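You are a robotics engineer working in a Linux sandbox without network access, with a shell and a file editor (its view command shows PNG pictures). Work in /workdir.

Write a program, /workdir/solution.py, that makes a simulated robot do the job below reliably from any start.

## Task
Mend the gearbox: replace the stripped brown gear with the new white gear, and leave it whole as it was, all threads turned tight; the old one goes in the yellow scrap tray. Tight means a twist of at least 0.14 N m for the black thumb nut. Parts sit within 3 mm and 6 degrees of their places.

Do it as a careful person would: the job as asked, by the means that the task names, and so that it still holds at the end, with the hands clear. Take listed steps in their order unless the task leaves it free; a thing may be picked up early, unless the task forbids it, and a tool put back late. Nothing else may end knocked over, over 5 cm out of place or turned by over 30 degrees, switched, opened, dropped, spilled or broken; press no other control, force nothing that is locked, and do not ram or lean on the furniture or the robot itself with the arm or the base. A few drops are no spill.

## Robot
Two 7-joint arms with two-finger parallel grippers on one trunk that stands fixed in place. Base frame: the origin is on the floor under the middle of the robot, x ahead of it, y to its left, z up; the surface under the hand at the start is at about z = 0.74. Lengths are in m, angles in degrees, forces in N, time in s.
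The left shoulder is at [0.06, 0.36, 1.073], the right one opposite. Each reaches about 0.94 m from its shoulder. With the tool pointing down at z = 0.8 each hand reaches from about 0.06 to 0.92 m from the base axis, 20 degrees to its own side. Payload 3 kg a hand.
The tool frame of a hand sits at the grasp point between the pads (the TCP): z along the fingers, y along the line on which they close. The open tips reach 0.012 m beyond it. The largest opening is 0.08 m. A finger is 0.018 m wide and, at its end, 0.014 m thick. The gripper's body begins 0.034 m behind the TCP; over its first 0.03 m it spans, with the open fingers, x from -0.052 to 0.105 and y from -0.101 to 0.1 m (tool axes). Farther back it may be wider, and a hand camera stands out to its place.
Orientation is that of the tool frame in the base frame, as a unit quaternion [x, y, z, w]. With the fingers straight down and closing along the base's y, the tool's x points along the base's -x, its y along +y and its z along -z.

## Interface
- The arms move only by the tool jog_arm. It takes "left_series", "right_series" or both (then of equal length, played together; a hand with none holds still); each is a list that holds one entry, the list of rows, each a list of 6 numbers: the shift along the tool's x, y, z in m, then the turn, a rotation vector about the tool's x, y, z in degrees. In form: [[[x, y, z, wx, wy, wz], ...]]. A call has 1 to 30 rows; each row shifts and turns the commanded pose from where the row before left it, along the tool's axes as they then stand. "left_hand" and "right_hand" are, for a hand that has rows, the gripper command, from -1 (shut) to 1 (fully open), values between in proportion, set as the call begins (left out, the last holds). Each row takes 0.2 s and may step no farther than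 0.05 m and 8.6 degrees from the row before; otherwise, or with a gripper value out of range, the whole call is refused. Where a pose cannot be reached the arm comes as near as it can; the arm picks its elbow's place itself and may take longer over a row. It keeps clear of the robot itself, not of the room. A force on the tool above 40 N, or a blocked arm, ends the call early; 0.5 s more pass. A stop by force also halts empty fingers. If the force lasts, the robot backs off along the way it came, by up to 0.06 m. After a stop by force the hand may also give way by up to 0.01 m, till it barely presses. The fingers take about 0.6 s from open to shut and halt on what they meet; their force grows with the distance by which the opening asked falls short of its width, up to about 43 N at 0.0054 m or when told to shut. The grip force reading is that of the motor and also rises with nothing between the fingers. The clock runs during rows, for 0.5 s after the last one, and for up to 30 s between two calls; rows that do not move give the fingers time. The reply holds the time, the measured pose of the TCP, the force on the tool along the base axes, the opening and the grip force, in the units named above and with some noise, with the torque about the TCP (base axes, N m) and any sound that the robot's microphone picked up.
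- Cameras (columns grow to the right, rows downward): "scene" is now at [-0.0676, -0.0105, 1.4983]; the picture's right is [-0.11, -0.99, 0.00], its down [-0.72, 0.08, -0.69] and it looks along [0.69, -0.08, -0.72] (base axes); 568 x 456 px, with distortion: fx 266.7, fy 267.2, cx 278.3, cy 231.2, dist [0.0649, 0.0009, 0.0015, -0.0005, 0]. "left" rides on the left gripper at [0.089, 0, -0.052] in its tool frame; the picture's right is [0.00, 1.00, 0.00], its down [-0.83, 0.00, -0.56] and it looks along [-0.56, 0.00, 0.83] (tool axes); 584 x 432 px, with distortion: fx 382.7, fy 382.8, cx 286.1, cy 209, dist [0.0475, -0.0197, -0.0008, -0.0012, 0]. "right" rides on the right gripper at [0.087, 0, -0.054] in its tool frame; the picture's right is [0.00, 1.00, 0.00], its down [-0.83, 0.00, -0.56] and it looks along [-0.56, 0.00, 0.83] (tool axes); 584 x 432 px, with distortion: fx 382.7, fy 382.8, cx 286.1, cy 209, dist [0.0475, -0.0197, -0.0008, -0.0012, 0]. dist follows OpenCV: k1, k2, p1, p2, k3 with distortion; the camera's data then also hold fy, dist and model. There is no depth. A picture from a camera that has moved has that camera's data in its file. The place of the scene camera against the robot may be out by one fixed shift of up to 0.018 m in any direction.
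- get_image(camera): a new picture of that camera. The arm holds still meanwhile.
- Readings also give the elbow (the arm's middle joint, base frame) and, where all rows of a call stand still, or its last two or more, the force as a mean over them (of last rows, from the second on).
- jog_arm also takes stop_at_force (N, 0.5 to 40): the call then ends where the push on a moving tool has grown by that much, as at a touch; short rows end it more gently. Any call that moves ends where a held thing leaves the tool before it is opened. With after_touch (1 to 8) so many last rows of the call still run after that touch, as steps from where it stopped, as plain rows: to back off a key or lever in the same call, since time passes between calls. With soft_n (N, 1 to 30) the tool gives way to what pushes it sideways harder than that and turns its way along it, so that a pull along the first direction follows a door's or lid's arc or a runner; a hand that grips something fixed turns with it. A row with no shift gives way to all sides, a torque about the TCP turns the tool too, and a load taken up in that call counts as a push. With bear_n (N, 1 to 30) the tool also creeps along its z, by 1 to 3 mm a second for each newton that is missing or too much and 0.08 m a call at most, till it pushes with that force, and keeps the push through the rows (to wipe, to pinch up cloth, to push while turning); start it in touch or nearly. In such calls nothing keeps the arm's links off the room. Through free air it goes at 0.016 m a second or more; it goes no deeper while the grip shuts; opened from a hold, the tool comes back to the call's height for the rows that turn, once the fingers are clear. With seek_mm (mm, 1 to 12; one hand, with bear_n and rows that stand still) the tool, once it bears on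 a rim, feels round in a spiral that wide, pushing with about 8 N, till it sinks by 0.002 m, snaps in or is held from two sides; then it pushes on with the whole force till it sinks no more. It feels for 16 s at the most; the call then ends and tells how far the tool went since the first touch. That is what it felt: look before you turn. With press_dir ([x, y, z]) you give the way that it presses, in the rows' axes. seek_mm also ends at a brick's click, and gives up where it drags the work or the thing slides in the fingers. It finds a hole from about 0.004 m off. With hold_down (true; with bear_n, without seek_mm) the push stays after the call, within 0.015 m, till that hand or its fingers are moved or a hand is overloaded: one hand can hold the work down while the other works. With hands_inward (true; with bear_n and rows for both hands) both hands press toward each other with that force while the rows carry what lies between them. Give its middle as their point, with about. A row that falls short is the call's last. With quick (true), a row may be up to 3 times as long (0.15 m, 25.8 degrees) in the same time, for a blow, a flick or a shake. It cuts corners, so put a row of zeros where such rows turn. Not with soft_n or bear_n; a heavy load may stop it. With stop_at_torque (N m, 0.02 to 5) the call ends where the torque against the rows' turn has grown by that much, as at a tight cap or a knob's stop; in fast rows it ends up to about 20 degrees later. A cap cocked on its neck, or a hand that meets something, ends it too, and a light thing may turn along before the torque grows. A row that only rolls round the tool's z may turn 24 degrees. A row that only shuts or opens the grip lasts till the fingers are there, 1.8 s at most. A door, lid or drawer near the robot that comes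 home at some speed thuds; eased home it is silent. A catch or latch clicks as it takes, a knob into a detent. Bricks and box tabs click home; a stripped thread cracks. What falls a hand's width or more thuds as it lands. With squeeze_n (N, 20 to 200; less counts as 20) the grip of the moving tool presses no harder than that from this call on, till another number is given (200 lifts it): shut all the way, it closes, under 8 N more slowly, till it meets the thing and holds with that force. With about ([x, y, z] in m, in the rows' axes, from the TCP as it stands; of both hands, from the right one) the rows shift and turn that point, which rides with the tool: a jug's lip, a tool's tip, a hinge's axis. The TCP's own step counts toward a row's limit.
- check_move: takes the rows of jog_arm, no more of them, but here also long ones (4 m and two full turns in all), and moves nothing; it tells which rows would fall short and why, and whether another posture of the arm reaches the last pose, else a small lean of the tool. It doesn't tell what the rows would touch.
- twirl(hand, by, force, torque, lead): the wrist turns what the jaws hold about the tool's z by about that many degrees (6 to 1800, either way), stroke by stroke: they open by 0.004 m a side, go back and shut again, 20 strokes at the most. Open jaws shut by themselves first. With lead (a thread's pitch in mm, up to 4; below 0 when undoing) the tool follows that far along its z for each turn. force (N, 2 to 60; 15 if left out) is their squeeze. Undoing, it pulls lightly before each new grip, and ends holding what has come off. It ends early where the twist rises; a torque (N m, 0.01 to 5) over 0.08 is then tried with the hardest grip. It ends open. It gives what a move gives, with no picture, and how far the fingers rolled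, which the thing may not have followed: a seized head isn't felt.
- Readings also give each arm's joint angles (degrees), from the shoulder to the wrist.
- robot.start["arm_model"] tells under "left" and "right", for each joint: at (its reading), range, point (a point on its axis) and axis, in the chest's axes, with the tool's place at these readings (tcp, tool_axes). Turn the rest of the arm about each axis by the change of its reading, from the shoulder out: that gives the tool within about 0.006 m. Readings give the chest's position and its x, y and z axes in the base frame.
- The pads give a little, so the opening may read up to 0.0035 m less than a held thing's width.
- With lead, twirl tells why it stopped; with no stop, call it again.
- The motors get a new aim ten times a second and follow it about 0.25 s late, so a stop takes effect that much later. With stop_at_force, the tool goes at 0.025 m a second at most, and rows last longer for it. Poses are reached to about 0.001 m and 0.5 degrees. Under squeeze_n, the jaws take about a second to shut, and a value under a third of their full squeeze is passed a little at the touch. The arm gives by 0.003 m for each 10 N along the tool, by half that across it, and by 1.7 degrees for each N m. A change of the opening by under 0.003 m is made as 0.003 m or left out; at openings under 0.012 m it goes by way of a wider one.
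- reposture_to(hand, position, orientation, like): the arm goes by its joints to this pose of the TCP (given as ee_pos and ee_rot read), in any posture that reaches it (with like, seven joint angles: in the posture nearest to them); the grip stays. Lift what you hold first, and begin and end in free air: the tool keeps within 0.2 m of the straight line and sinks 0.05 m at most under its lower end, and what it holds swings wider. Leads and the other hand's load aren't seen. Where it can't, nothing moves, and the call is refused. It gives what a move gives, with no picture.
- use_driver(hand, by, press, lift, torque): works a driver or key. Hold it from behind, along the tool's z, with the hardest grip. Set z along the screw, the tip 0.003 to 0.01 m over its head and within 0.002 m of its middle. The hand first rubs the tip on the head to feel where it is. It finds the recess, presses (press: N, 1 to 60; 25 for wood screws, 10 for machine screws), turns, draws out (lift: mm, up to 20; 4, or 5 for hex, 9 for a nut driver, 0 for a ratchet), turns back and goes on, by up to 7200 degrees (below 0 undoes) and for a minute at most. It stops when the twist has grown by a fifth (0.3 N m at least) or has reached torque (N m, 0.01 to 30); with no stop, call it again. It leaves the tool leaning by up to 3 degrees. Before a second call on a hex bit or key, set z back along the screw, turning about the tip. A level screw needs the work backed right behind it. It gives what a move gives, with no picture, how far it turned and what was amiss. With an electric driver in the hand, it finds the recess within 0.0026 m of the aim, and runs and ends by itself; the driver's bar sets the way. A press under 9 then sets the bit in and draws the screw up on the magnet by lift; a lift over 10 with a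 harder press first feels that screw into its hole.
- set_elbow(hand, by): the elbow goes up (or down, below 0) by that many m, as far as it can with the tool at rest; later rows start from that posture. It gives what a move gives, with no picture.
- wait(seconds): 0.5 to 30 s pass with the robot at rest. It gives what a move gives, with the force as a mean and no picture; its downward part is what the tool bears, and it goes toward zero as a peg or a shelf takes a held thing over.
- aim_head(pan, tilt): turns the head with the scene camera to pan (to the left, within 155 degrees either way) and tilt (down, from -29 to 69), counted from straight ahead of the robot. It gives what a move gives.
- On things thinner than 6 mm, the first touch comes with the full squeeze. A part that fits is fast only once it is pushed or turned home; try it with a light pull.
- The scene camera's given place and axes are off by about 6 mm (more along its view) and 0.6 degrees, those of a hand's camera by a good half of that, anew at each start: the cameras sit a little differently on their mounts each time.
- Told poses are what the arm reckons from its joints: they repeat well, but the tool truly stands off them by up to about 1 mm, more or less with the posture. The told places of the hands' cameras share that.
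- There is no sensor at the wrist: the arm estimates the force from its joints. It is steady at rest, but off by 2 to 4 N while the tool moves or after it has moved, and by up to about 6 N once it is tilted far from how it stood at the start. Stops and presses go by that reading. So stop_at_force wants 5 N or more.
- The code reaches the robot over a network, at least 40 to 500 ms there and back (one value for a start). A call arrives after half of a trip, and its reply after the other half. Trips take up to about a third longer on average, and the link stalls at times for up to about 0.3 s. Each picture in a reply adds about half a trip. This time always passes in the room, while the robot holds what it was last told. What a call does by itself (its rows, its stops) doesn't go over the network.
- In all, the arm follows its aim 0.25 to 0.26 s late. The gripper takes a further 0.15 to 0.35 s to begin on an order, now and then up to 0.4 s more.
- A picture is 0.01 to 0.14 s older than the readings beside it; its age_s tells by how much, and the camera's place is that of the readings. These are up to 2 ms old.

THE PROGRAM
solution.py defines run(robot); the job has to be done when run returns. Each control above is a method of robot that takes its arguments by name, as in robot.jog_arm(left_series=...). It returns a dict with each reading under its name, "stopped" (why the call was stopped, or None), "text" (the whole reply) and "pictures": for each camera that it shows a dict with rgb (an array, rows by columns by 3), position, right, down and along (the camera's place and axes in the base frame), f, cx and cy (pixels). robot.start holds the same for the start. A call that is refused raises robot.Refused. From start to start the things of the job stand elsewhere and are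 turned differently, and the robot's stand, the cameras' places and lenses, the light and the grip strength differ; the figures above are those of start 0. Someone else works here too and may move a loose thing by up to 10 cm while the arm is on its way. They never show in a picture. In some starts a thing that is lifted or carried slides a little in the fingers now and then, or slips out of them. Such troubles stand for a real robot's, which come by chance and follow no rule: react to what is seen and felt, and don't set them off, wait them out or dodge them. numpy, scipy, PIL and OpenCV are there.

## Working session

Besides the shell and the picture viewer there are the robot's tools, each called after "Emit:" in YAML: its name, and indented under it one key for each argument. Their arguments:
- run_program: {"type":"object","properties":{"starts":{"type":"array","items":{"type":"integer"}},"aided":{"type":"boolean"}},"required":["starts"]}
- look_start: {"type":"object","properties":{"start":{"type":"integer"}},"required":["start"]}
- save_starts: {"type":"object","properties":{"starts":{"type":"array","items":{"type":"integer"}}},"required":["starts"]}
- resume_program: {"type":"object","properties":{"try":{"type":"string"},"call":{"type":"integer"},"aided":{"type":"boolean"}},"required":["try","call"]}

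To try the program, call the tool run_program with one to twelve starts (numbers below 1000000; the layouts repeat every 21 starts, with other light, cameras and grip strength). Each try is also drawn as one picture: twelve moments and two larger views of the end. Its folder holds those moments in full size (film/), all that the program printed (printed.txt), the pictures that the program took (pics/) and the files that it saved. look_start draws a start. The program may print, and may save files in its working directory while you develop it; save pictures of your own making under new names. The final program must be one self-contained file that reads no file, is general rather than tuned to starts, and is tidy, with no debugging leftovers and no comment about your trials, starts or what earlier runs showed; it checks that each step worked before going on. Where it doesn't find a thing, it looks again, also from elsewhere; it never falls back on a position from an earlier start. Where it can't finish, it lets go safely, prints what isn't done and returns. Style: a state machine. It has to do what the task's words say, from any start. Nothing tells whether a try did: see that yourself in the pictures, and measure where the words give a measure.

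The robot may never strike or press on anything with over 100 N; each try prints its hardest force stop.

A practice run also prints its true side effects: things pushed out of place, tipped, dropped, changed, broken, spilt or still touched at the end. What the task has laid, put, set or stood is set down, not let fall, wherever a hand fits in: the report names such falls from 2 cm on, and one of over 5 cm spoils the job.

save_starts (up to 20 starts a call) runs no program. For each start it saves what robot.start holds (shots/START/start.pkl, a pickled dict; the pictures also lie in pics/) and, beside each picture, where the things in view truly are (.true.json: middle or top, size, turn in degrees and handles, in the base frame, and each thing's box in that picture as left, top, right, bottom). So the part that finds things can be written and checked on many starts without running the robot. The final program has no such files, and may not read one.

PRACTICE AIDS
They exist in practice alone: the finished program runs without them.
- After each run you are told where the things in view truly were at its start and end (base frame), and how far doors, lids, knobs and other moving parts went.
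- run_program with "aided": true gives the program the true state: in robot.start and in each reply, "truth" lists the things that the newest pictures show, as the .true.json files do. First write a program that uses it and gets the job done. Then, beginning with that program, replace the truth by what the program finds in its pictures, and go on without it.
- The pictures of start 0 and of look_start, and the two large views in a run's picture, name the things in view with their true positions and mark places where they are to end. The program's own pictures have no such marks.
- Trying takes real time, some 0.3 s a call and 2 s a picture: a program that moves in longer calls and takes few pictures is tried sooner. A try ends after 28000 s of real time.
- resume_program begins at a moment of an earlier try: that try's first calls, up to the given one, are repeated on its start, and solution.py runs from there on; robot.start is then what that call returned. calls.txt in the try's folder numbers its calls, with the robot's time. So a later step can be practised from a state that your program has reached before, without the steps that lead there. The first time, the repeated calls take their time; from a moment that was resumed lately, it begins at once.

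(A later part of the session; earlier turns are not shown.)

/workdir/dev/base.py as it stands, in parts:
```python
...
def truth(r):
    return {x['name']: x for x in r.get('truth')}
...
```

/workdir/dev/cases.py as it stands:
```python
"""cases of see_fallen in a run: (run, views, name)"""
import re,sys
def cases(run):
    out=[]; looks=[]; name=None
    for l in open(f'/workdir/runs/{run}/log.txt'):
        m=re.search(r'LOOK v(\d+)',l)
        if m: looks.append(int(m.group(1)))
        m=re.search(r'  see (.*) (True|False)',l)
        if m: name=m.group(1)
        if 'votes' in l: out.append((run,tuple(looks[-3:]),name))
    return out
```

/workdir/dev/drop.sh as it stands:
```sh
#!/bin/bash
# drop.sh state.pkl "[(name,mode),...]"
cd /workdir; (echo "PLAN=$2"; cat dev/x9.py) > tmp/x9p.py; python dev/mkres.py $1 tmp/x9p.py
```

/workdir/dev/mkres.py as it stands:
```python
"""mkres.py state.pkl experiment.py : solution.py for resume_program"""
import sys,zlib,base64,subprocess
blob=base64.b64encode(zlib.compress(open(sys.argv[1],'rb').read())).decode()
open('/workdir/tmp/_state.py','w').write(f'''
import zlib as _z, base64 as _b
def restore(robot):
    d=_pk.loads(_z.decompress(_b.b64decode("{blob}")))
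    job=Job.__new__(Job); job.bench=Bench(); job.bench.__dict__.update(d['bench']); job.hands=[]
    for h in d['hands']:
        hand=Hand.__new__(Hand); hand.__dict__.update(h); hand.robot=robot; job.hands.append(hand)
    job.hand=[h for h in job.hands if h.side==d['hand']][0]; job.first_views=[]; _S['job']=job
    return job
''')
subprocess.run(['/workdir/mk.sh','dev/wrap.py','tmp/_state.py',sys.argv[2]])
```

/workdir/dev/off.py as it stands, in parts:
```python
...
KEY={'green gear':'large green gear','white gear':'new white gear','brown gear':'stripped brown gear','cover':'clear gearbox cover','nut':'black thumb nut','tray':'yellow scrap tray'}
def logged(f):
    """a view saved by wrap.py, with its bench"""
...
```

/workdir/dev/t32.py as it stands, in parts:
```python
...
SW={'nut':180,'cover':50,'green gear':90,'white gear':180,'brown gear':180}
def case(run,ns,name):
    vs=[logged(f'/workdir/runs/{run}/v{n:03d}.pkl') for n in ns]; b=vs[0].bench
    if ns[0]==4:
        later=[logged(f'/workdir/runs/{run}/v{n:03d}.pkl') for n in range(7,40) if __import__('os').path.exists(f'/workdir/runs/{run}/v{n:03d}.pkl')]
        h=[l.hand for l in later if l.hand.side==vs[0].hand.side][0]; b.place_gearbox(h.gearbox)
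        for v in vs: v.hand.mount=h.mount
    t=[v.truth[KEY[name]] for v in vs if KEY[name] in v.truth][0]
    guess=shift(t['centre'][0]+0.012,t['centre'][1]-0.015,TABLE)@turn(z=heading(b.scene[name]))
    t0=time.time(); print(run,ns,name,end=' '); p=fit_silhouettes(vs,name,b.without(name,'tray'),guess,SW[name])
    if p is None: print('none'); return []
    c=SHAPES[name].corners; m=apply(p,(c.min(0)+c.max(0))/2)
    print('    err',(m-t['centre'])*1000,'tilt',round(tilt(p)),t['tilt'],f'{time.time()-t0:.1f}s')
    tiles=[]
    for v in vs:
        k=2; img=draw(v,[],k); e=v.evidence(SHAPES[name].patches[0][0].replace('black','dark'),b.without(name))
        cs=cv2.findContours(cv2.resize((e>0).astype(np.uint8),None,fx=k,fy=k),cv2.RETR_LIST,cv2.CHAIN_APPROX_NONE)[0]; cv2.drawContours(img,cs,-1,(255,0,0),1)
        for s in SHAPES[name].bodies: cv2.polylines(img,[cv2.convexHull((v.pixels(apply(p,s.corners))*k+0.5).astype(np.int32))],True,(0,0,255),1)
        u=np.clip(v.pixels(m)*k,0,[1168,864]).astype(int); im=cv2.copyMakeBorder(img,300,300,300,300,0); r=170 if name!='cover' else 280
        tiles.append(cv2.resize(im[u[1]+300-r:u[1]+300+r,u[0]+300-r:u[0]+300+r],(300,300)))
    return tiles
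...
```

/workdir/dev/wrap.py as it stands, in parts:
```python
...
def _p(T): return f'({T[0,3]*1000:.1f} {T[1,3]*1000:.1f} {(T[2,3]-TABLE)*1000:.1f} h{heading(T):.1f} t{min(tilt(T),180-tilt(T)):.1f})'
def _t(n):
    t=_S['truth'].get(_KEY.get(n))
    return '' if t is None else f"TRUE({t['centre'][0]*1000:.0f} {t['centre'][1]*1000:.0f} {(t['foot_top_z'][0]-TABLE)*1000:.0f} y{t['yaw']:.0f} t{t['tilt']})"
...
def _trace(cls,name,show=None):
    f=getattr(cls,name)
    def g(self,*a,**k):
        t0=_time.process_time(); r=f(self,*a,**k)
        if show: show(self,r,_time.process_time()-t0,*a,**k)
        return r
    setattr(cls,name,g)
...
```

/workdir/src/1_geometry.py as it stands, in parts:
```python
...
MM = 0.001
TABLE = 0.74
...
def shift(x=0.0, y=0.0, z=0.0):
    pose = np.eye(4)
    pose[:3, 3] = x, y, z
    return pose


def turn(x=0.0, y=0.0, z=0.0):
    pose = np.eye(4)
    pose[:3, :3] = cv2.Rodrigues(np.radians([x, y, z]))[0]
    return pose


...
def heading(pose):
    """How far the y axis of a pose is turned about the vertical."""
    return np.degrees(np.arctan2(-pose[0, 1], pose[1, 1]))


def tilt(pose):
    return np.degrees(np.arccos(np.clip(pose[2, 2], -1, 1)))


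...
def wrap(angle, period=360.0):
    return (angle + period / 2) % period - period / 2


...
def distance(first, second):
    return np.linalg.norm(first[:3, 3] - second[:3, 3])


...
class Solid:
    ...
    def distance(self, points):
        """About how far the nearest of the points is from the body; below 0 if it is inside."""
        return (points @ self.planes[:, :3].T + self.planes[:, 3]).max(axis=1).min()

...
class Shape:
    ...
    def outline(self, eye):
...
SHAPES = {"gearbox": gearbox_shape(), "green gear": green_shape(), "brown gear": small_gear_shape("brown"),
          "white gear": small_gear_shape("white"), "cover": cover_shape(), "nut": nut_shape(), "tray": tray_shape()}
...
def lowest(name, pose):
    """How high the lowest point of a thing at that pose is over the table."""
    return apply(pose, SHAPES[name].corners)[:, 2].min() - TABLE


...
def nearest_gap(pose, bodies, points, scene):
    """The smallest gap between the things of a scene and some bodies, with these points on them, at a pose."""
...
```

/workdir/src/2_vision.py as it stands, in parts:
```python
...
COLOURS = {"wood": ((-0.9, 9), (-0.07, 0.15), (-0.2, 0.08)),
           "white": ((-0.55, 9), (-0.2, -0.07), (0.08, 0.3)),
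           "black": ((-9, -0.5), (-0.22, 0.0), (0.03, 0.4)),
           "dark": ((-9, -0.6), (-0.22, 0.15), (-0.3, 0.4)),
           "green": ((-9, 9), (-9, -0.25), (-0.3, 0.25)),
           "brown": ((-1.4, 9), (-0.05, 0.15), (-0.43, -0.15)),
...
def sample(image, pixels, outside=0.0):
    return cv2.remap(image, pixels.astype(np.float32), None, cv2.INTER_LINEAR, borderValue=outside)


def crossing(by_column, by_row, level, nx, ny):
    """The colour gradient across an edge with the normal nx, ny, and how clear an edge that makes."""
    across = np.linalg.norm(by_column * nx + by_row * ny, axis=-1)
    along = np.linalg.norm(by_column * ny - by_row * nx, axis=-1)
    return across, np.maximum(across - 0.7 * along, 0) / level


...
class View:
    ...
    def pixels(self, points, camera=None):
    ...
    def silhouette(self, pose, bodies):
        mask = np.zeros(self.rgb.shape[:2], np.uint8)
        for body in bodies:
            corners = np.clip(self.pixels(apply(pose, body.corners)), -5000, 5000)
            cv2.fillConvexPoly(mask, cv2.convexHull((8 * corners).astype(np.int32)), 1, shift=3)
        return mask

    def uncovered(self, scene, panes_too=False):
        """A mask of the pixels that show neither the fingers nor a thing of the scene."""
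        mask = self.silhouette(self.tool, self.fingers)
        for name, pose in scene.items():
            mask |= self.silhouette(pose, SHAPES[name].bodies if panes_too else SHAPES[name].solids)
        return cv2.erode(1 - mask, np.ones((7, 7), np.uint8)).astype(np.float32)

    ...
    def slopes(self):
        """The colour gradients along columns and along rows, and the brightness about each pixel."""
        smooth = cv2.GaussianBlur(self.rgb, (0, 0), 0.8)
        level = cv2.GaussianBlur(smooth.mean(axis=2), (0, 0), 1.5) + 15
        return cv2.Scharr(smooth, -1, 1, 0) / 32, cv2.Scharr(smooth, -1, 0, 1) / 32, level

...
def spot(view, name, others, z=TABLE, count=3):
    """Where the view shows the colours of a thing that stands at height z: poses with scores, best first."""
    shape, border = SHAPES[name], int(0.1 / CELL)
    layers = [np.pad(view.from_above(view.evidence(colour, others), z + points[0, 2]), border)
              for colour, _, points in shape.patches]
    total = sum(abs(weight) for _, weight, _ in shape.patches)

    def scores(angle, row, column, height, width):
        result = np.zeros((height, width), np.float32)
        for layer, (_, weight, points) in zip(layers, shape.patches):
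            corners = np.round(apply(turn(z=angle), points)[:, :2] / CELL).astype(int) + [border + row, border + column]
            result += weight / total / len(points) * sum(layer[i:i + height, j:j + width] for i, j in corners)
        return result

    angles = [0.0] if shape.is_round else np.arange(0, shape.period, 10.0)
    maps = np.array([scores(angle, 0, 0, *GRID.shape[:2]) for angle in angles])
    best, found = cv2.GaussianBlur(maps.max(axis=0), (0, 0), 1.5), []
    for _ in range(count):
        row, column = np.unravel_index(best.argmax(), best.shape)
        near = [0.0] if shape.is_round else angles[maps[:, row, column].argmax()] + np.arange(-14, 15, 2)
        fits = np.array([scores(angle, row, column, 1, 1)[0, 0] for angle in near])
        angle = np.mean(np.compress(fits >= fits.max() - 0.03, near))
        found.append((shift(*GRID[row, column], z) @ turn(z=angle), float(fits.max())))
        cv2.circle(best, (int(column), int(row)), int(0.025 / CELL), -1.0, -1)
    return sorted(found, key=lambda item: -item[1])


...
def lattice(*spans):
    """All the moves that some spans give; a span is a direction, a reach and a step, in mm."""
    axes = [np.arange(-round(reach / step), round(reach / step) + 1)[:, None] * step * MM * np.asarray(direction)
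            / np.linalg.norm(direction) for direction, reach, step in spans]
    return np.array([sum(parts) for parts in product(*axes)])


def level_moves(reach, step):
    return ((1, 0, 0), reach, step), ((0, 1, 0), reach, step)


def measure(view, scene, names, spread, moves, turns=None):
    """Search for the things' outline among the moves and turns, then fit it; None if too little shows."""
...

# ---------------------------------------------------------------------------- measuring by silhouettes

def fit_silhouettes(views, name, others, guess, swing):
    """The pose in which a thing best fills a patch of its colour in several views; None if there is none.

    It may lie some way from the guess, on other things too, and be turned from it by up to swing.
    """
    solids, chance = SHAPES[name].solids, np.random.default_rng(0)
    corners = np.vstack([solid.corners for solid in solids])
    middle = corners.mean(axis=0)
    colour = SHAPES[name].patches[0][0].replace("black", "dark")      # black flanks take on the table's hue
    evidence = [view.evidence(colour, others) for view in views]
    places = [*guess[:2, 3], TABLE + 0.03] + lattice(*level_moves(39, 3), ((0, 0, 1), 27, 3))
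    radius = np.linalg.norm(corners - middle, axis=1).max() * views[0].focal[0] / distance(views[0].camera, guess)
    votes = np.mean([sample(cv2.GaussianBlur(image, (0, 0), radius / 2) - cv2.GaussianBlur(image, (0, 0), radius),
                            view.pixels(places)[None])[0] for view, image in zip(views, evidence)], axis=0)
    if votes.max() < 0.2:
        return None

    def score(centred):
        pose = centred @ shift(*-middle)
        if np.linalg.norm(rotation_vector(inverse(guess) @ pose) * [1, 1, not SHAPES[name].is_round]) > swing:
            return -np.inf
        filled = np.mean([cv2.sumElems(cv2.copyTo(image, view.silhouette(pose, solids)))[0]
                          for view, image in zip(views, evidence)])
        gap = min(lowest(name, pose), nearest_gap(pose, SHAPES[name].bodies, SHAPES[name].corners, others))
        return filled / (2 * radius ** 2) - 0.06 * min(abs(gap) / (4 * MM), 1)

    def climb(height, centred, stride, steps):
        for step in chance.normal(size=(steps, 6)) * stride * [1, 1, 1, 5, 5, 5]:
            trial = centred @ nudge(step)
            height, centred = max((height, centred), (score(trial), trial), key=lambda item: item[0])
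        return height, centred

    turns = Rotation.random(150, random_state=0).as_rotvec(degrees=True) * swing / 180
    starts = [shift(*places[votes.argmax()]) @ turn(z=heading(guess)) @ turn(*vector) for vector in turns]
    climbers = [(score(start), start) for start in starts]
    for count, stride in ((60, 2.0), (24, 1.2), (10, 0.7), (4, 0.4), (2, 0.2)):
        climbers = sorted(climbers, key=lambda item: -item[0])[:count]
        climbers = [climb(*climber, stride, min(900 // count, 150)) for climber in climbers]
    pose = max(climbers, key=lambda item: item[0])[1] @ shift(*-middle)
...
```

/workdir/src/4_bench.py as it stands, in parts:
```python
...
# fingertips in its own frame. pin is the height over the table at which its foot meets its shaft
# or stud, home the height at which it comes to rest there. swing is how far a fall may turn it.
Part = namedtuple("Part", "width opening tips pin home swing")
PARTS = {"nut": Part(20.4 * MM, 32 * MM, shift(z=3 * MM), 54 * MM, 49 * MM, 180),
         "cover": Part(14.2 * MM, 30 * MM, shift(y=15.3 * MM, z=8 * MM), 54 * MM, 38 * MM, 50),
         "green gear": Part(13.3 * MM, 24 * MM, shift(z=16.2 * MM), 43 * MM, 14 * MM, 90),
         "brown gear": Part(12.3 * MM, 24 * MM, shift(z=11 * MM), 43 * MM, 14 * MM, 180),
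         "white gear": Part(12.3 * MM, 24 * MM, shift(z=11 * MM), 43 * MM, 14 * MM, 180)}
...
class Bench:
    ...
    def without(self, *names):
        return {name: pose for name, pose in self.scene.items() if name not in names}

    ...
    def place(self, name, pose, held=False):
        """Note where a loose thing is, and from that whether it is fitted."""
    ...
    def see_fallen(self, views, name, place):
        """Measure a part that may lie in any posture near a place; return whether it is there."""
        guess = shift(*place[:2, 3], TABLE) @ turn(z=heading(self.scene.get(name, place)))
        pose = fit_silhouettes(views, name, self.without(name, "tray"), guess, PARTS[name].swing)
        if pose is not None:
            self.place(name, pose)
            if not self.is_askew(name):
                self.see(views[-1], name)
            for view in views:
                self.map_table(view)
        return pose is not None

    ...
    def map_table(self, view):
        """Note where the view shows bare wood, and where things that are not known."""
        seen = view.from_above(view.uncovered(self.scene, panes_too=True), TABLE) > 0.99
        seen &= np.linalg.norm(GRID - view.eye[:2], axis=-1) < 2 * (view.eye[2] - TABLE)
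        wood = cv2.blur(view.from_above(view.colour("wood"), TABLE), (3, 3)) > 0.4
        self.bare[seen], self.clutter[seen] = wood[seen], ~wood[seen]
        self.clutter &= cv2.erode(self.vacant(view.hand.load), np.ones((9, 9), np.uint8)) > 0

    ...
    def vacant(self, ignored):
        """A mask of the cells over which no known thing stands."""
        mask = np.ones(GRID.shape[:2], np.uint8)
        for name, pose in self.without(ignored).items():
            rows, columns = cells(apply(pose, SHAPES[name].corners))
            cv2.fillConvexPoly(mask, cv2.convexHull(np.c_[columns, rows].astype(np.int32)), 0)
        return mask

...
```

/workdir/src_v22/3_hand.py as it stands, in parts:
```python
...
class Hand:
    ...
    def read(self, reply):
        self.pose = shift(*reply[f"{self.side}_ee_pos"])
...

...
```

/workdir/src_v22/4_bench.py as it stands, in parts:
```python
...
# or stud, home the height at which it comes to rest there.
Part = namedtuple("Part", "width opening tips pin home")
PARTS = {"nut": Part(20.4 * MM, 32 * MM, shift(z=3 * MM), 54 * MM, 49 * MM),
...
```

View /workdir/tmp/a.png

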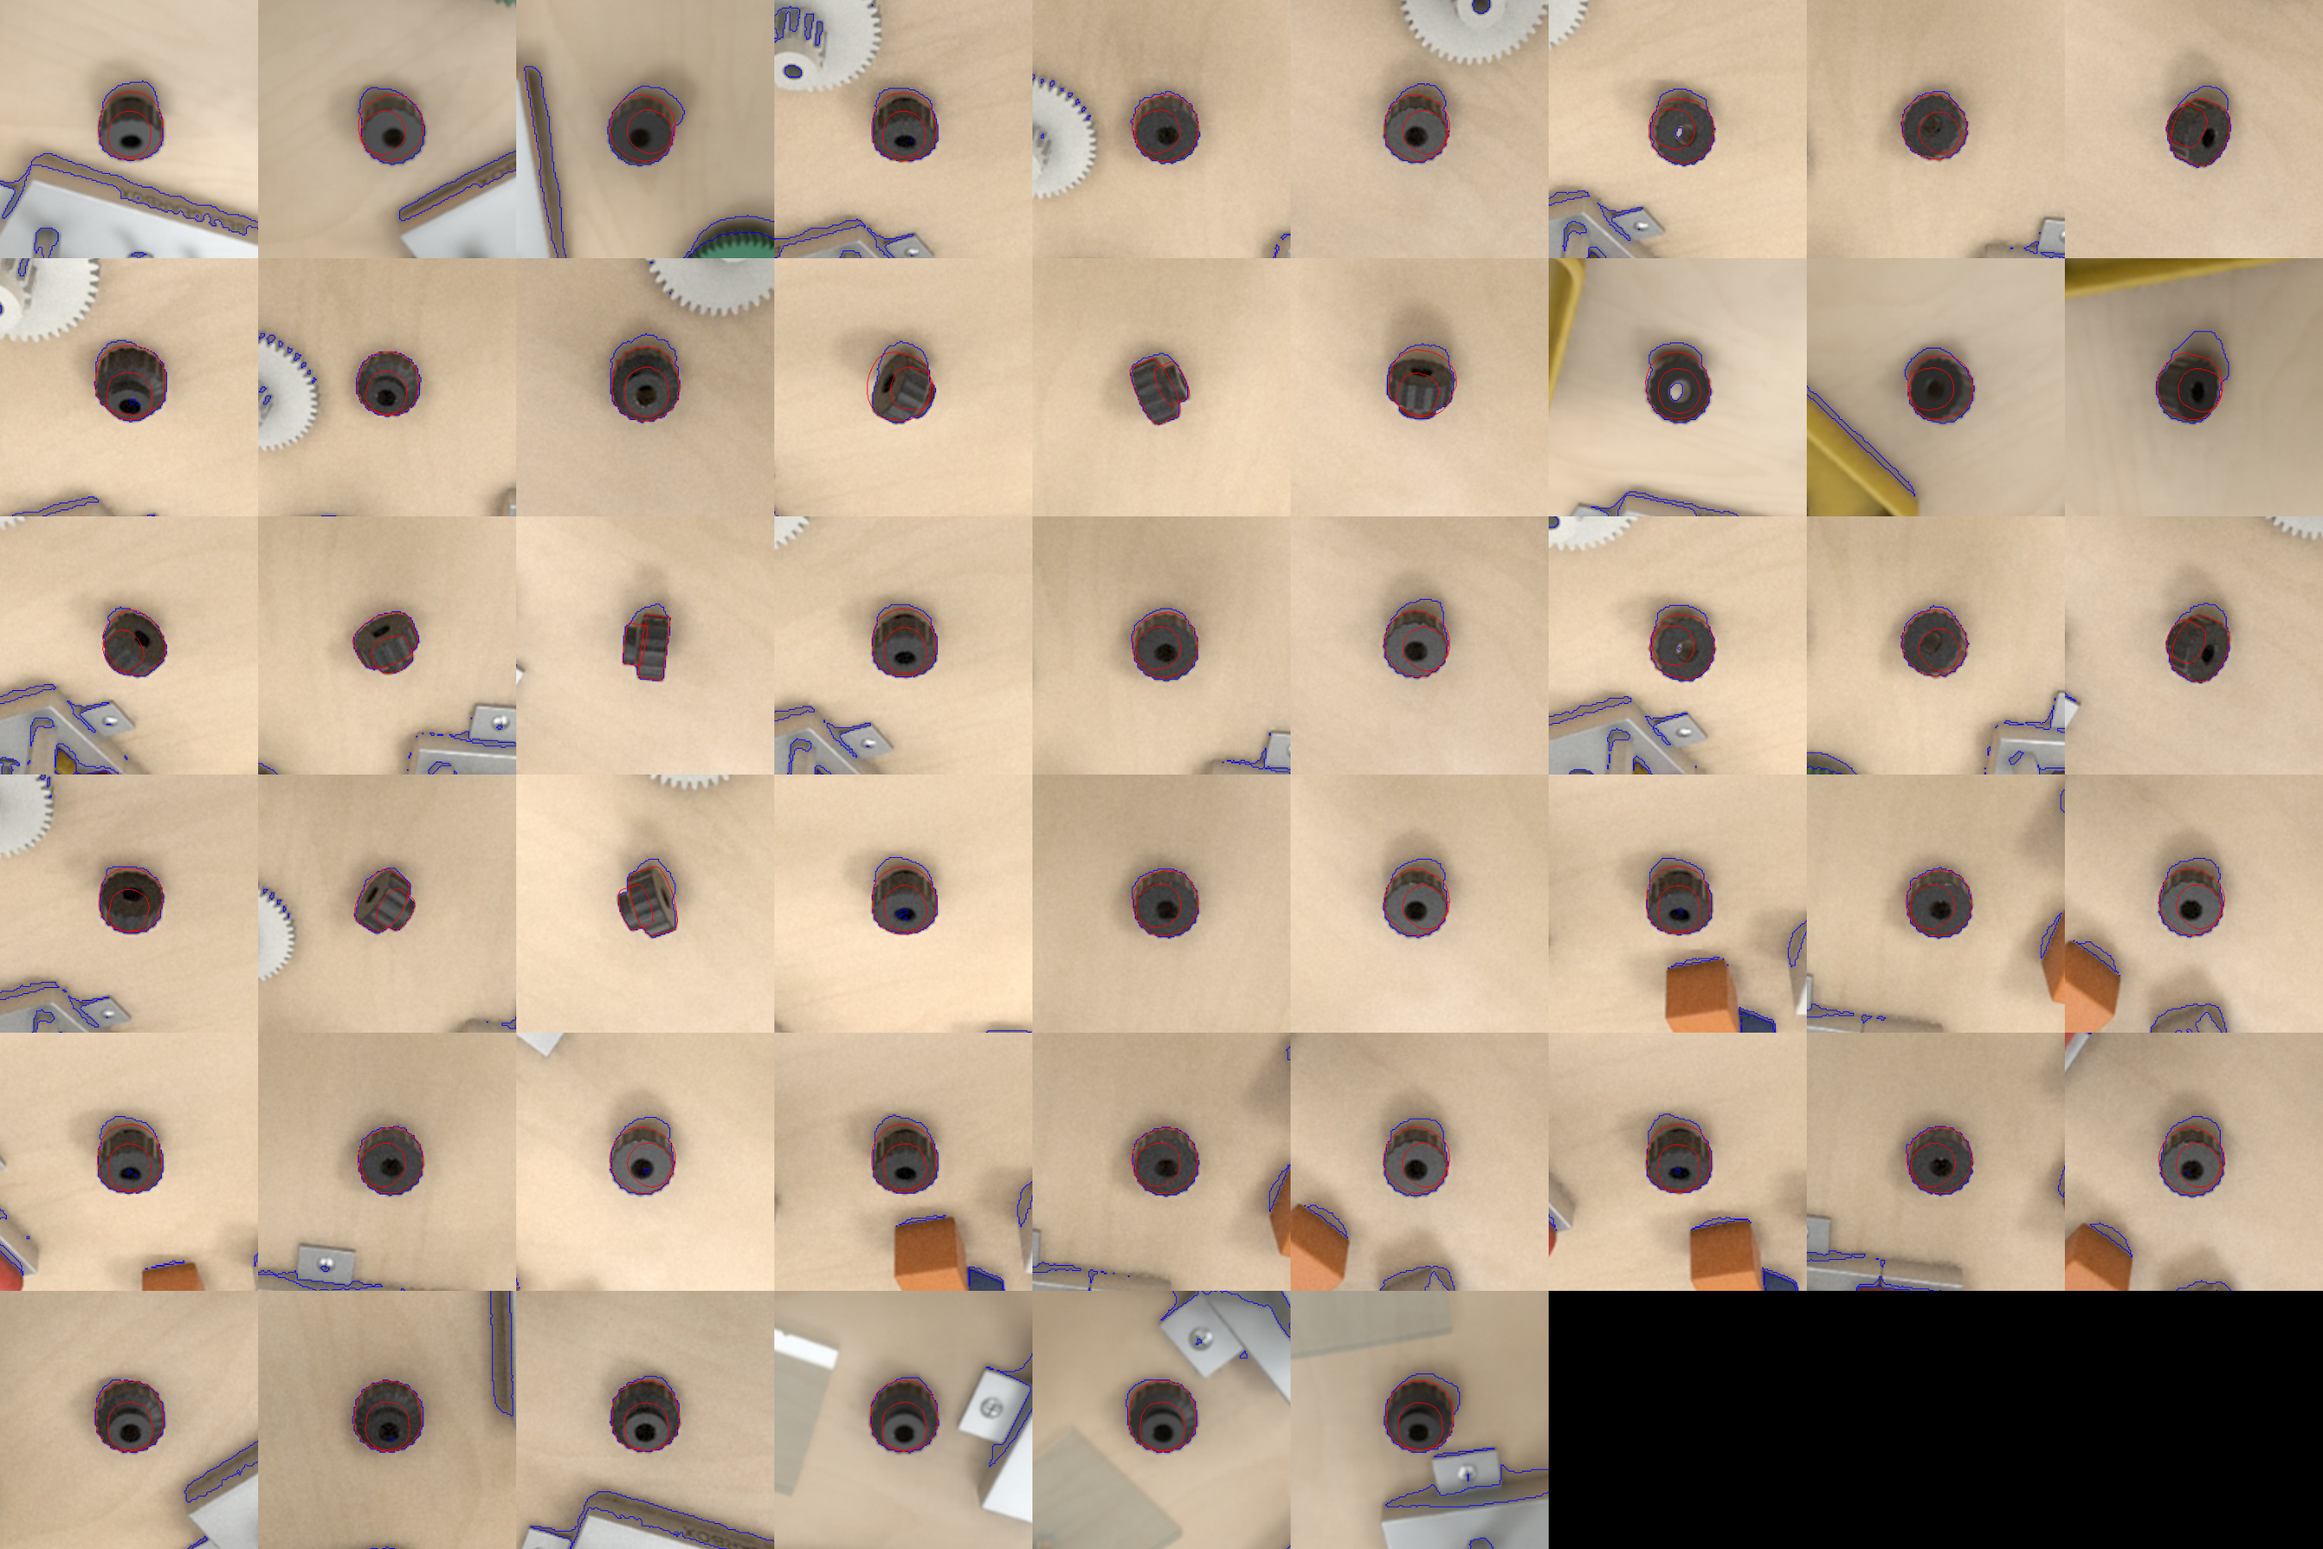

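```bash
cd /workdir/dev && cat > t35.py <<'EOF'
exec(open('/workdir/dev/t32.py').read().split("if __name__")[0])
_log=lambda *a:None
C=cases('026_start300')+[('023_start300',(15,16,17),'nut'),('024_start300',(18,19,20),'nut')]
def cands(views,name,others,guess):
    solids, chance = SHAPES[name].solids, np.random.default_rng(0)
    corners = np.vstack([solid.corners for solid in solids]); middle = corners.mean(axis=0)
    evidence = [view.evidence('dark', others) for view in views]
    places = [*guess[:2, 3], TABLE + 0.03] + lattice(*level_moves(39, 3), ((0, 0, 1), 27, 3))
    radius = np.linalg.norm(corners - middle, axis=1).max() * views[0].focal[0] / distance(views[0].camera, guess)
    votes = np.mean([sample(cv2.GaussianBlur(image, (0, 0), radius / 2) - cv2.GaussianBlur(image, (0, 0), radius), view.pixels(places)[None])[0] for view, image in zip(views, evidence)], axis=0)
    def score(centred):
        pose = centred @ shift(*-middle)
        filled = np.mean([cv2.sumElems(cv2.copyTo(image, view.silhouette(pose, solids)))[0] for view, image in zip(views, evidence)])
        gap = min(lowest(name, pose), nearest_gap(pose, SHAPES[name].bodies, SHAPES[name].corners, others))
        return filled / (2 * radius ** 2) - 0.06 * min(abs(gap) / (4 * MM), 1)
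    def climb(height, centred, stride, steps):
        for step in chance.normal(size=(steps, 4)) * stride * [1, 1, 1, 5]:
            trial = shift(*step[:3]*MM+centred[:3,3])@turn(z=step[3])@shift(*-centred[:3,3])@centred
            height, centred = max((height, centred), (score(trial), trial), key=lambda item: item[0])
        return height, centred
    out={}
    for rest in (0,47,90,180):
        cl=[shift(*places[votes.argmax()])@turn(z=a)@turn(y=rest) for a in range(0,360,20)]
        cl=[(score(c),c) for c in cl]
        for count,stride in ((9,2.0),(4,1.0),(2,0.4)):
            cl=sorted(cl,key=lambda i:-i[0])[:count]; cl=[climb(*c,stride,40) for c in cl]
        s,c=max(cl,key=lambda i:i[0]); pose=c@shift(*-middle)
        q=[measure(v,{**others,name:pose},[name],[1,1,1,1,1,5],lattice(*level_moves(1.5,0.5))) for v in views]
        out[rest]=(s,np.mean([o.quality if o else 0 for o in q]))
    return out
for thr in eval(sys.argv[1]):
    COLOURS['dark']=((-9,thr),(-0.22,0.15),(-0.3,0.4))
    print(thr)
    for run,ns,name in C:
        vs=[logged(f'/workdir/runs/{run}/v{n:03d}.pkl') for n in ns]; b=vs[0].bench
        t=[v.truth[KEY[name]] for v in vs if KEY[name] in v.truth][0]
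        o=cands(vs,name,b.without(name,'tray'),shift(t['centre'][0]+0.012,t['centre'][1]-0.015,TABLE))
        print(f"{t['tilt']:4d}",'sil',max(o,key=lambda k:o[k][0]),'edge',max(o,key=lambda k:o[k][1]),' '.join(f'{k}:{a:.3f}/{b:.2f}' for k,(a,b) in o.items()),flush=True)
EOF
python t35.py "[-0.6]" > ../tmp/o1.txt & python t35.py "[-0.8]" > ../tmp/o2.txt; wait; cat ../tmp/o1.txt ../tmp/o2.txt
```

```text
-0.6
   0 sil 0 edge 0 0:1.328/0.78 47:1.274/0.52 90:1.150/0.24 180:1.280/0.45
   0 sil 0 edge 0 0:1.448/0.80 47:1.407/0.49 90:1.248/0.34 180:1.406/0.52
  47 sil 47 edge 47 0:1.449/0.40 47:1.465/0.63 90:1.294/0.31 180:1.399/0.47
 180 sil 180 edge 180 0:1.359/0.69 47:1.337/0.48 90:1.179/0.37 180:1.434/0.81
  90 sil 90 edge 90 0:1.188/0.39 47:1.202/0.43 90:1.224/0.67 180:1.145/0.38
  48 sil 47 edge 47 0:1.288/0.33 47:1.295/0.42 90:1.149/0.28 180:1.242/0.34
  90 sil 90 edge 90 0:1.087/0.39 47:1.114/0.35 90:1.255/0.60 180:1.053/0.41
   0 sil 0 edge 0 0:1.431/0.80 47:1.395/0.53 90:1.232/0.35 180:1.397/0.52
  47 sil 47 edge 47 0:1.458/0.38 47:1.476/0.69 90:1.303/0.35 180:1.411/0.48
  90 sil 90 edge 90 0:1.242/0.49 47:1.233/0.50 90:1.318/0.65 180:1.197/0.44
   0 sil 0 edge 0 0:1.420/0.79 47:1.364/0.46 90:1.210/0.33 180:1.373/0.49
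   0 sil 0 edge 0 0:1.426/0.76 47:1.385/0.54 90:1.231/0.39 180:1.396/0.49
   0 sil 0 edge 0 0:1.408/0.80 47:1.368/0.49 90:1.214/0.34 180:1.379/0.52
   0 sil 0 edge 0 0:1.439/0.80 47:1.397/0.51 90:1.240/0.39 180:1.398/0.49
   0 sil 0 edge 0 0:1.415/0.77 47:1.363/0.54 90:1.195/0.43 180:1.375/0.51
 180 sil 180 edge 180 0:1.342/0.73 47:1.284/0.49 90:1.129/0.38 180:1.395/0.84
 180 sil 180 edge 180 0:1.264/0.72 47:1.233/0.57 90:1.060/0.33 180:1.320/0.81
-0.8
   0 sil 0 edge 0 0:1.261/0.78 47:1.210/0.46 90:1.114/0.26 180:1.208/0.43
   0 sil 0 edge 0 0:1.378/0.82 47:1.348/0.55 90:1.215/0.31 180:1.328/0.53
  47 sil 47 edge 47 0:1.353/0.36 47:1.364/0.54 90:1.247/0.31 180:1.311/0.47
 180 sil 180 edge 180 0:1.304/0.68 47:1.289/0.51 90:1.154/0.38 180:1.380/0.82
  90 sil 90 edge 90 0:1.045/0.38 47:1.064/0.41 90:1.159/0.72 180:0.989/0.39
  48 sil 47 edge 47 0:1.213/0.33 47:1.215/0.43 90:1.113/0.20 180:1.160/0.34
  90 sil 90 edge 90 0:0.965/0.39 47:1.002/0.41 90:1.187/0.61 180:0.932/0.38
   0 sil 0 edge 0 0:1.357/0.81 47:1.321/0.53 90:1.197/0.32 180:1.310/0.52
  47 sil 47 edge 47 0:1.371/0.37 47:1.387/0.65 90:1.258/0.32 180:1.324/0.49
  90 sil 90 edge 90 0:1.039/0.44 47:1.047/0.48 90:1.218/0.65 180:1.000/0.49
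   0 sil 0 edge 0 0:1.326/0.78 47:1.281/0.49 90:1.158/0.36 180:1.273/0.49
   0 sil 0 edge 0 0:1.284/0.75 47:1.259/0.57 90:1.137/0.38 180:1.260/0.48
   0 sil 0 edge 0 0:1.293/0.79 47:1.241/0.43 90:1.142/0.35 180:1.268/0.48
   0 sil 0 edge 0 0:1.305/0.79 47:1.276/0.57 90:1.151/0.41 180:1.268/0.50
   0 sil 0 edge 0 0:1.301/0.78 47:1.243/0.46 90:1.131/0.36 180:1.261/0.54
 180 sil 180 edge 180 0:1.267/0.73 47:1.207/0.50 90:1.092/0.43 180:1.321/0.83
 180 sil 180 edge 180 0:1.174/0.72 47:1.155/0.50 90:1.010/0.32 180:1.228/0.81
```

```bash
cd /workdir && python - <<'EOF'
import re
p='src/2_vision.py'; s=open(p).read()
i=s.index("\n\n# ---------------------------------------------------------------------------- measuring by silhouettes")
s=s[:i]+'''
# ---------------------------------------------------------------------------- measuring by silhouettes

# The ranges of tilt at which a part may come to lie after a fall; the nut is too small to lean on things.
POSTURES = {"nut": ((0, 0), (47, 47), (90, 90), (180, 180)),
            "cover": ((0, 15), (15, 50)),
            "green gear": ((0, 30), (30, 90)),
            "brown gear": ((0, 45), (45, 135), (135, 180)),
            "white gear": ((0, 45), (45, 135), (135, 180))}


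class Silhouettes:
    """Several views of a place, in which a part may lie in any posture, on other things too."""

    def __init__(self, views, name, others, place):
        self.views, self.name, self.others, self.shape = views, name, others, SHAPES[name]
        colour = self.shape.patches[0][0].replace("black", "dark")      # black flanks take on the table's hue
        self.images = [view.evidence(colour, others) for view in views]
        corners = np.vstack([solid.corners for solid in self.shape.solids])
        self.middle, self.yaw = corners.mean(axis=0), heading(place)
        self.radius = np.ptp(corners, axis=0).max() / 2 * views[0].focal[0] / distance(views[0].camera, place)
        places = [*place[:2, 3], TABLE + 0.03] + lattice(*level_moves(39, 3), ((0, 0, 1), 27, 3))
        votes = np.mean([sample(blurred(image, self.radius / 2) - blurred(image, self.radius), view.pixels(places)[None])
                         for view, image in zip(views, self.images)], axis=0)
        self.blob, self.votes = places[votes.argmax()], votes.max()

    def pose(self, values):
        """The pose for three shifts from the blob in mm, the way and size of a tilt, and a spin."""
        towards, lean, spin = values[3:]
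        attitude = turn(z=towards) @ turn(y=lean) @ turn(z=self.yaw + spin - towards)
        return shift(*self.blob + values[:3] * MM) @ attitude @ shift(*-self.middle)

    def masks(self, pose):
        return [view.silhouette(pose, self.shape.solids) for view in self.views]

    def score(self, pose):
        """How well the part at that pose fills its colour and rests on something."""
        filled = np.mean([cv2.sumElems(cv2.copyTo(image, mask))[0] for image, mask in zip(self.images, self.masks(pose))])
        gap = min(lowest(self.name, pose), nearest_gap(pose, self.shape.bodies, self.shape.corners, self.others))
        return filled / (2.4 * self.radius ** 2) - 0.06 * min(abs(gap) / (4 * MM), 1)

    def climb(self, low, high):
        """The best pose with a tilt in that range, found by random steps from many starts."""
        chance = np.random.default_rng(0)
        climbers = [np.array([0, 0, 0, towards, chance.uniform(low, high), 0]) for towards in range(0, 360, 10)]
        scores = np.array([self.score(self.pose(values)) for values in climbers])
        for count, stride in ((16, 2.0), (8, 1.2), (3, 0.6), (1, 0.3)):
            for index in np.repeat(np.argsort(-scores)[:count], 320 // count):
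                values = climbers[index] + chance.normal(size=6) * stride * [1, 1, 1, 6, 5, 5]
                values[4] = np.clip(values[4], low, high)
                score = self.score(self.pose(values))
                if score > scores[index]:
                    climbers[index], scores[index] = values, score
        return self.pose(climbers[scores.argmax()])

    def sharpness(self, pose):
        """How well the part's outline at about that pose lies on the edges in the views."""
        scene, moves = {**self.others, self.name: pose}, lattice(*level_moves(1.5, 0.5))
        outlines = [measure(view, scene, [self.name], [1, 1, 1, 1, 1, 5], moves) for view in self.views]
        return np.mean([outline.quality if outline else 0.0 for outline in outlines])

    def fit(self):
        """The part's pose; None if the views show no patch of its colour and shape."""
        if self.votes < 0.2:
            return None
        poses = [self.climb(*posture) for posture in POSTURES[self.name]]
        pose = max(poses, key=lambda pose: self.score(pose) + 0.3 * self.sharpness(pose))
        masks = self.masks(pose)
        bands = [grown(mask, 8) - grown(mask, 2) for mask in masks]
        inside, outside = (np.mean([cv2.mean(image, mask)[0] for image, mask in zip(self.images, areas)])
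                           for areas in (masks, bands))
        return pose if inside > 0.55 and outside < -0.5 else None
'''
s=s.replace('''def crossing(by_column''','''def blurred(image, sigma):
    return cv2.GaussianBlur(image, (0, 0), sigma)


def grown(mask, by):
    return cv2.dilate(mask, np.ones((2 * by + 1, 2 * by + 1), np.uint8))


def crossing(by_column''')
s=s.replace("cv2.GaussianBlur(self.rgb, (0, 0), 0.8)","blurred(self.rgb, 0.8)").replace("cv2.GaussianBlur(smooth.mean(axis=2), (0, 0), 1.5)","blurred(smooth.mean(axis=2), 1.5)").replace("cv2.GaussianBlur(maps.max(axis=0), (0, 0), 1.5)","blurred(maps.max(axis=0), 1.5)")
s=s.replace("return cv2.erode(1 - mask, np.ones((7, 7), np.uint8)).astype(np.float32)","return (1 - grown(mask, 3)).astype(np.float32)")
s=s.replace('"dark": ((-9, -0.6)','"dark": ((-9, -0.7)')
open(p,'w').write(s)
p='src/4_bench.py'; s=open(p).read()
s=s.replace(" swing is how far a fall may turn it.","").replace('pin home swing"','pin home"')
s=re.sub(r'(\d+ \* MM), (180|50|90)\)',r'\1)',s)
s=s.replace('''pose = fit_silhouettes(views, name, self.without(name, "tray"), guess, PARTS[name].swing)''','''pose = Silhouettes(views, name, self.without(name, "tray"), guess).fit()''')
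s=s.replace("self.clutter &= cv2.erode(self.vacant(view.hand.load), np.ones((9, 9), np.uint8)) > 0","self.clutter &= grown(1 - self.vacant(view.hand.load), 4) == 0")
open(p,'w').write(s)
s=open('dev/t32.py').read()
s=s.replace("p=fit_silhouettes(vs,name,b.without(name,'tray'),guess,SW[name])","p=Silhouettes(vs,name,b.without(name,'tray'),guess).fit()")
open('dev/t32.py','w').write(s)
open('dev/wrap.py','a').write('''_trace(Silhouettes,'fit',lambda s,r,dt:_log(f'      votes {s.votes:.2f}',s.name,None if r is None else f'{_p(r)} tilt {tilt(r):.0f}',_t(s.name),f'{dt:.1f}s'))
''')
EOF
sed -n 1,14p src/4_bench.py; ls runs | tail -12; grep -l votes runs/*/log.txt
cd dev; time python t32.py "cases('026_start300')+[('023_start300',(15,16,17),'nut'),('024_start300',(18,19,20),'nut')]" 2>&1 | cut -c1-200; cat t31.py t33.py | head -40
```

```text
# ---------------------------------------------------------------------------- what is known of the table

# How a part is taken: its width at the grip, the opening to come with, and the place between the
# fingertips in its own frame. pin is the height over the table at which its foot meets its shaft
# or stud, home the height at which it comes to rest there.
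Part = namedtuple("Part", "width opening tips pin home")
PARTS = {"nut": Part(20.4 * MM, 32 * MM, shift(z=3 * MM), 54 * MM, 49 * MM),
         "cover": Part(14.2 * MM, 30 * MM, shift(y=15.3 * MM, z=8 * MM), 54 * MM, 38 * MM),
         "green gear": Part(13.3 * MM, 24 * MM, shift(z=16.2 * MM), 43 * MM, 14 * MM),
         "brown gear": Part(12.3 * MM, 24 * MM, shift(z=11 * MM), 43 * MM, 14 * MM),
         "white gear": Part(12.3 * MM, 24 * MM, shift(z=11 * MM), 43 * MM, 14 * MM)}

NUT_HEAD = 9.5 * MM         # from its foot to the middle of its head
022_start304
022_start305
022_start306
022_start307
022_start308
022_start309
022_start310
022_start311
023_start300
024_start300
025_start300
026_start300
runs/026_start300/log.txt
026_start300 (3, 4, 5) nut     err [-0.81 -0.15 -1.16] tilt 0 0 5.6s
026_start300 (8, 9, 10) nut     err [-0.04  0.02 -1.  ] tilt 0 0 5.1s
026_start300 (12, 13, 14) nut     err [-0.28 -0.55 -0.75] tilt 47 47 4.8s
026_start300 (16, 17, 18) nut     err [ 0.02 -0.46 -0.42] tilt 180 180 5.0s
026_start300 (20, 21, 22) nut     err [ 0.2  -0.83 -0.93] tilt 90 90 4.4s
026_start300 (24, 25, 26) nut     err [-0.31 -0.12 -0.13] tilt 47 48 5.2s
026_start300 (28, 29, 30) nut     err [-0.21 -0.13 -0.9 ] tilt 90 90 5.1s
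026_start300 (32, 33, 34) nut     err [ 0.05 -0.51 -1.41] tilt 0 0 5.1s
026_start300 (36, 37, 38) nut     err [ 0.58 -0.62 -1.43] tilt 47 47 5.1s
026_start300 (40, 41, 42) nut     err [-0.13 -0.17 -0.44] tilt 90 90 4.9s
026_start300 (44, 45, 46) nut     err [ 0.28 -0.69 -1.06] tilt 0 0 4.0s
026_start300 (48, 49, 50) nut     err [-0.37 -0.53 -1.53] tilt 0 0 3.9s
026_start300 (52, 53, 54) nut     err [ 0.24 -0.84 -1.75] tilt 0 0 4.1s
026_start300 (56, 57, 58) nut     err [-0.57 -0.15 -1.14] tilt 0 0 4.0s
026_start300 (60, 61, 62) nut     err [ 0.35 -0.78 -1.49] tilt 0 0 4.0s
023_start300 (15, 16, 17) nut     err [ 0.52 -0.41 -0.4 ] tilt 180 180 5.5s
024_start300 (18, 19, 20) nut     err [ 0.1   0.69 -0.33] tilt 180 180 5.5s
exec(open('/workdir/dev/off.py').read())
import re
tiles=[]
for r in sorted(glob.glob('/workdir/runs/022_start*'))+sorted(glob.glob('/workdir/runs/020_start*')):
    log=open(r+'/log.txt').read()
    if 'STATE fit_green' not in log: continue
    n=re.findall(r'LOOK v(\d+)',log.split('STATE fit_green')[0])[-1]
    v=logged(f'{r}/v{n}.pkl'); b=v.bench; b.see_gearbox(v); b.see(v,'white gear')
    def tones(name,pts):
        P=apply(b.scene[name],pts*MM); P=P[v.shows(P,b.scene)]
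        return np.array([sample(t,v.pixels(P)[None])[0] for t in v.tones]).T
    g=tones('white gear',np.vstack([ring(18,6.4,40),ring(13,6.4,30)])); p=tones('gearbox',mesh(np.linspace(-28,28,12),np.linspace(-55,70,20),11.8))
    q=lambda a:np.percentile(a,[10,50,90],axis=0).T.round(2).tolist()
    print(r[-3:],'gear',q(g),' plate',q(p))
    if len(tiles)<12:
        d=(v.tones[2]-v.tones[1]); d=cv2.GaussianBlur(d,(0,0),1.5); m=np.median(p[:,2]-p[:,1])
        tiles+= [draw(v,[],1),cv2.applyColorMap(np.clip(128+(d-m)*1200,0,255).astype(np.uint8),cv2.COLORMAP_JET)]
sheet(tiles,4)
exec(open('/workdir/dev/off.py').read())
import re
tiles=[]
for r in sorted(glob.glob('/workdir/runs/022_start*'))+sorted(glob.glob('/workdir/runs/020_start*')):
    log=open(r+'/log.txt').read()
    n=re.findall(r'LOOK v(\d+)',log.split('STATE park_cover')[0])[-1]
    v=logged(f'{r}/v{n}.pkl'); b=v.bench; b.see(v,'nut'); m=v.silhouette(b.scene['nut'],SHAPES['nut'].solids)
    K=lambda k:np.ones((k,k),np.uint8)
    i=cv2.erode(m,K(5))>0; o=(cv2.dilate(m,K(13))-cv2.dilate(m,K(5)))>0; L=v.tones[0]
    print(r[-3:],'in',np.percentile(L[i],[50,90,99]).round(2),'out',np.percentile(L[o],[1,10,50]).round(2),'red',np.percentile(v.tones[1][i],[1,50,99]).round(2),'blue',np.percentile(v.tones[2][i],[1,50,99]).round(2))
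real	1m23.389s
user	1m22.238s
sys	0m0.516s
```

```bash
cd /workdir && dev/drop.sh runs/022_start300/s_074_fit_white.pkl "[('nut','table'),('nut','box'),('green gear','box'),('white gear','table'),('cover','box')]"
```

```text
1702 solution.py
```

Emit:
resume_program:
  try: "runs/022_start300"
  call: 74
  aided: true

```text
start 300: the program ran to its end; ended at 638 s after 138 calls; force stops 0; side effects: none; picture: runs/027_start300/film.png
truly, at the start (base frame, m): new white gear middle [0.557, 0.082, 0.751], turned -173.0 degrees; large green gear middle [0.685, -0.029, 0.766], turned -90.0 degrees; clear gearbox cover middle [0.685, -0.022, 0.788], turned -90.0 degrees; black thumb nut middle [0.685, -0.072, 0.79], turned -90.0 degrees; stripped brown gear middle [0.685, 0.002, 0.765], turned -90.0 degrees; scrap top [0.575, -0.199, 0.744], turned -84.0 degrees; yellow scrap tray middle [0.575, -0.199, 0.751], turned -84.0 degrees; front carton flap middle [0.828, 0.337, 0.825], turned to 25.0 degrees (shut 180.0, open 0.0); green block middle [0.793, 0.196, 0.752], turned -39.0 degrees; parts scale tare button middle [0.824, -0.375, 0.759], slid to -0.0 (shut 0.0, open 0.002); white block middle [0.788, 0.144, 0.752], turned -22.0 degrees; orange block middle [0.793, 0.092, 0.752], turned -5.0 degrees; red block middle [0.835, 0.2, 0.752], turned -90.0 degrees; right carton flap middle [0.902, 0.256, 0.827], turned to 38.0 degrees (shut 180.0, open 0.0); cross screwdriver middle [0.795, -0.16, 0.755], turned -82.0 degrees; yellow block middle [0.84, 0.148, 0.752], turned -73.0 degrees
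truly, at the end (base frame, m): new white gear middle [0.557, 0.082, 0.751], turned -173.0 degrees; large green gear middle [0.581, 0.0, 0.752], turned -90.0 degrees; clear gearbox cover middle [0.7, -0.213, 0.75], turned -90.0 degrees; black thumb nut middle [0.568, -0.134, 0.751], turned -123.0 degrees; stripped brown gear middle [0.575, -0.199, 0.755], turned -117.0 degrees; scrap top [0.575, -0.199, 0.744], turned -84.0 degrees; yellow scrap tray middle [0.575, -0.199, 0.751], turned -84.0 degrees; cross screwdriver middle [0.795, -0.16, 0.755], turned -82.0 degrees; orange block middle [0.793, 0.092, 0.752], turned -5.0 degrees; blue block middle [0.835, 0.096, 0.752], turned -56.0 degrees; white block middle [0.788, 0.144, 0.752], turned -22.0 degrees; parts scale middle [0.91, -0.32, 0.749], turned -90.0 degrees; yellow block middle [0.84, 0.148, 0.752], turned -73.0 degrees; belt speed dial middle [0.945, 0.026, 0.786], turned to 0.0 degrees (shut -120.0, open 120.0); green block middle [0.793, 0.196, 0.752], turned -39.0 degrees; belt toggle switch middle [0.945, 0.075, 0.792], turned to 0.0 degrees (shut 0.0, open 25.0)
truly, parts that move: front carton flap turns from 180 (shut) to 0 (open) degrees: 25 at the start, 25 to 25 on the way, 25 at the end; parts scale tare button slides from 0 (shut) to 2 (open) mm: -0 at the start, -0 to -0 on the way, -0 at the end; right carton flap turns from 180 (shut) to 0 (open) degrees: 38 at the start, 38 to 38 on the way, 38 at the end; belt speed dial turns from -120 (shut) to 120 (open) degrees: 0 at the start, 0 to 0 on the way, 0 at the end; belt toggle switch turns from 0 (shut) to 25 (open) degrees: 0 at the start, 0 to 0 on the way, 0 at the end; back carton flap turns from 180 (shut) to 0 (open) degrees: 68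 at the start, 68 to 68 on the way, 68 at the end; left carton flap turns from 180 (shut) to 0 (open) degrees: -0 at the start, -0 to -0 on the way, -0 at the end
seed 18344
nut table v 2 -> (636.5 132.9 -1.2 h114.4 t0.0) TRUE(636 133 0 y-136 t0) False 63s
    no hand can take the fallen nut
    no hand can take the fallen nut
    no hand can take the fallen nut
GAVE UP nut box v 11
t 637.0
```

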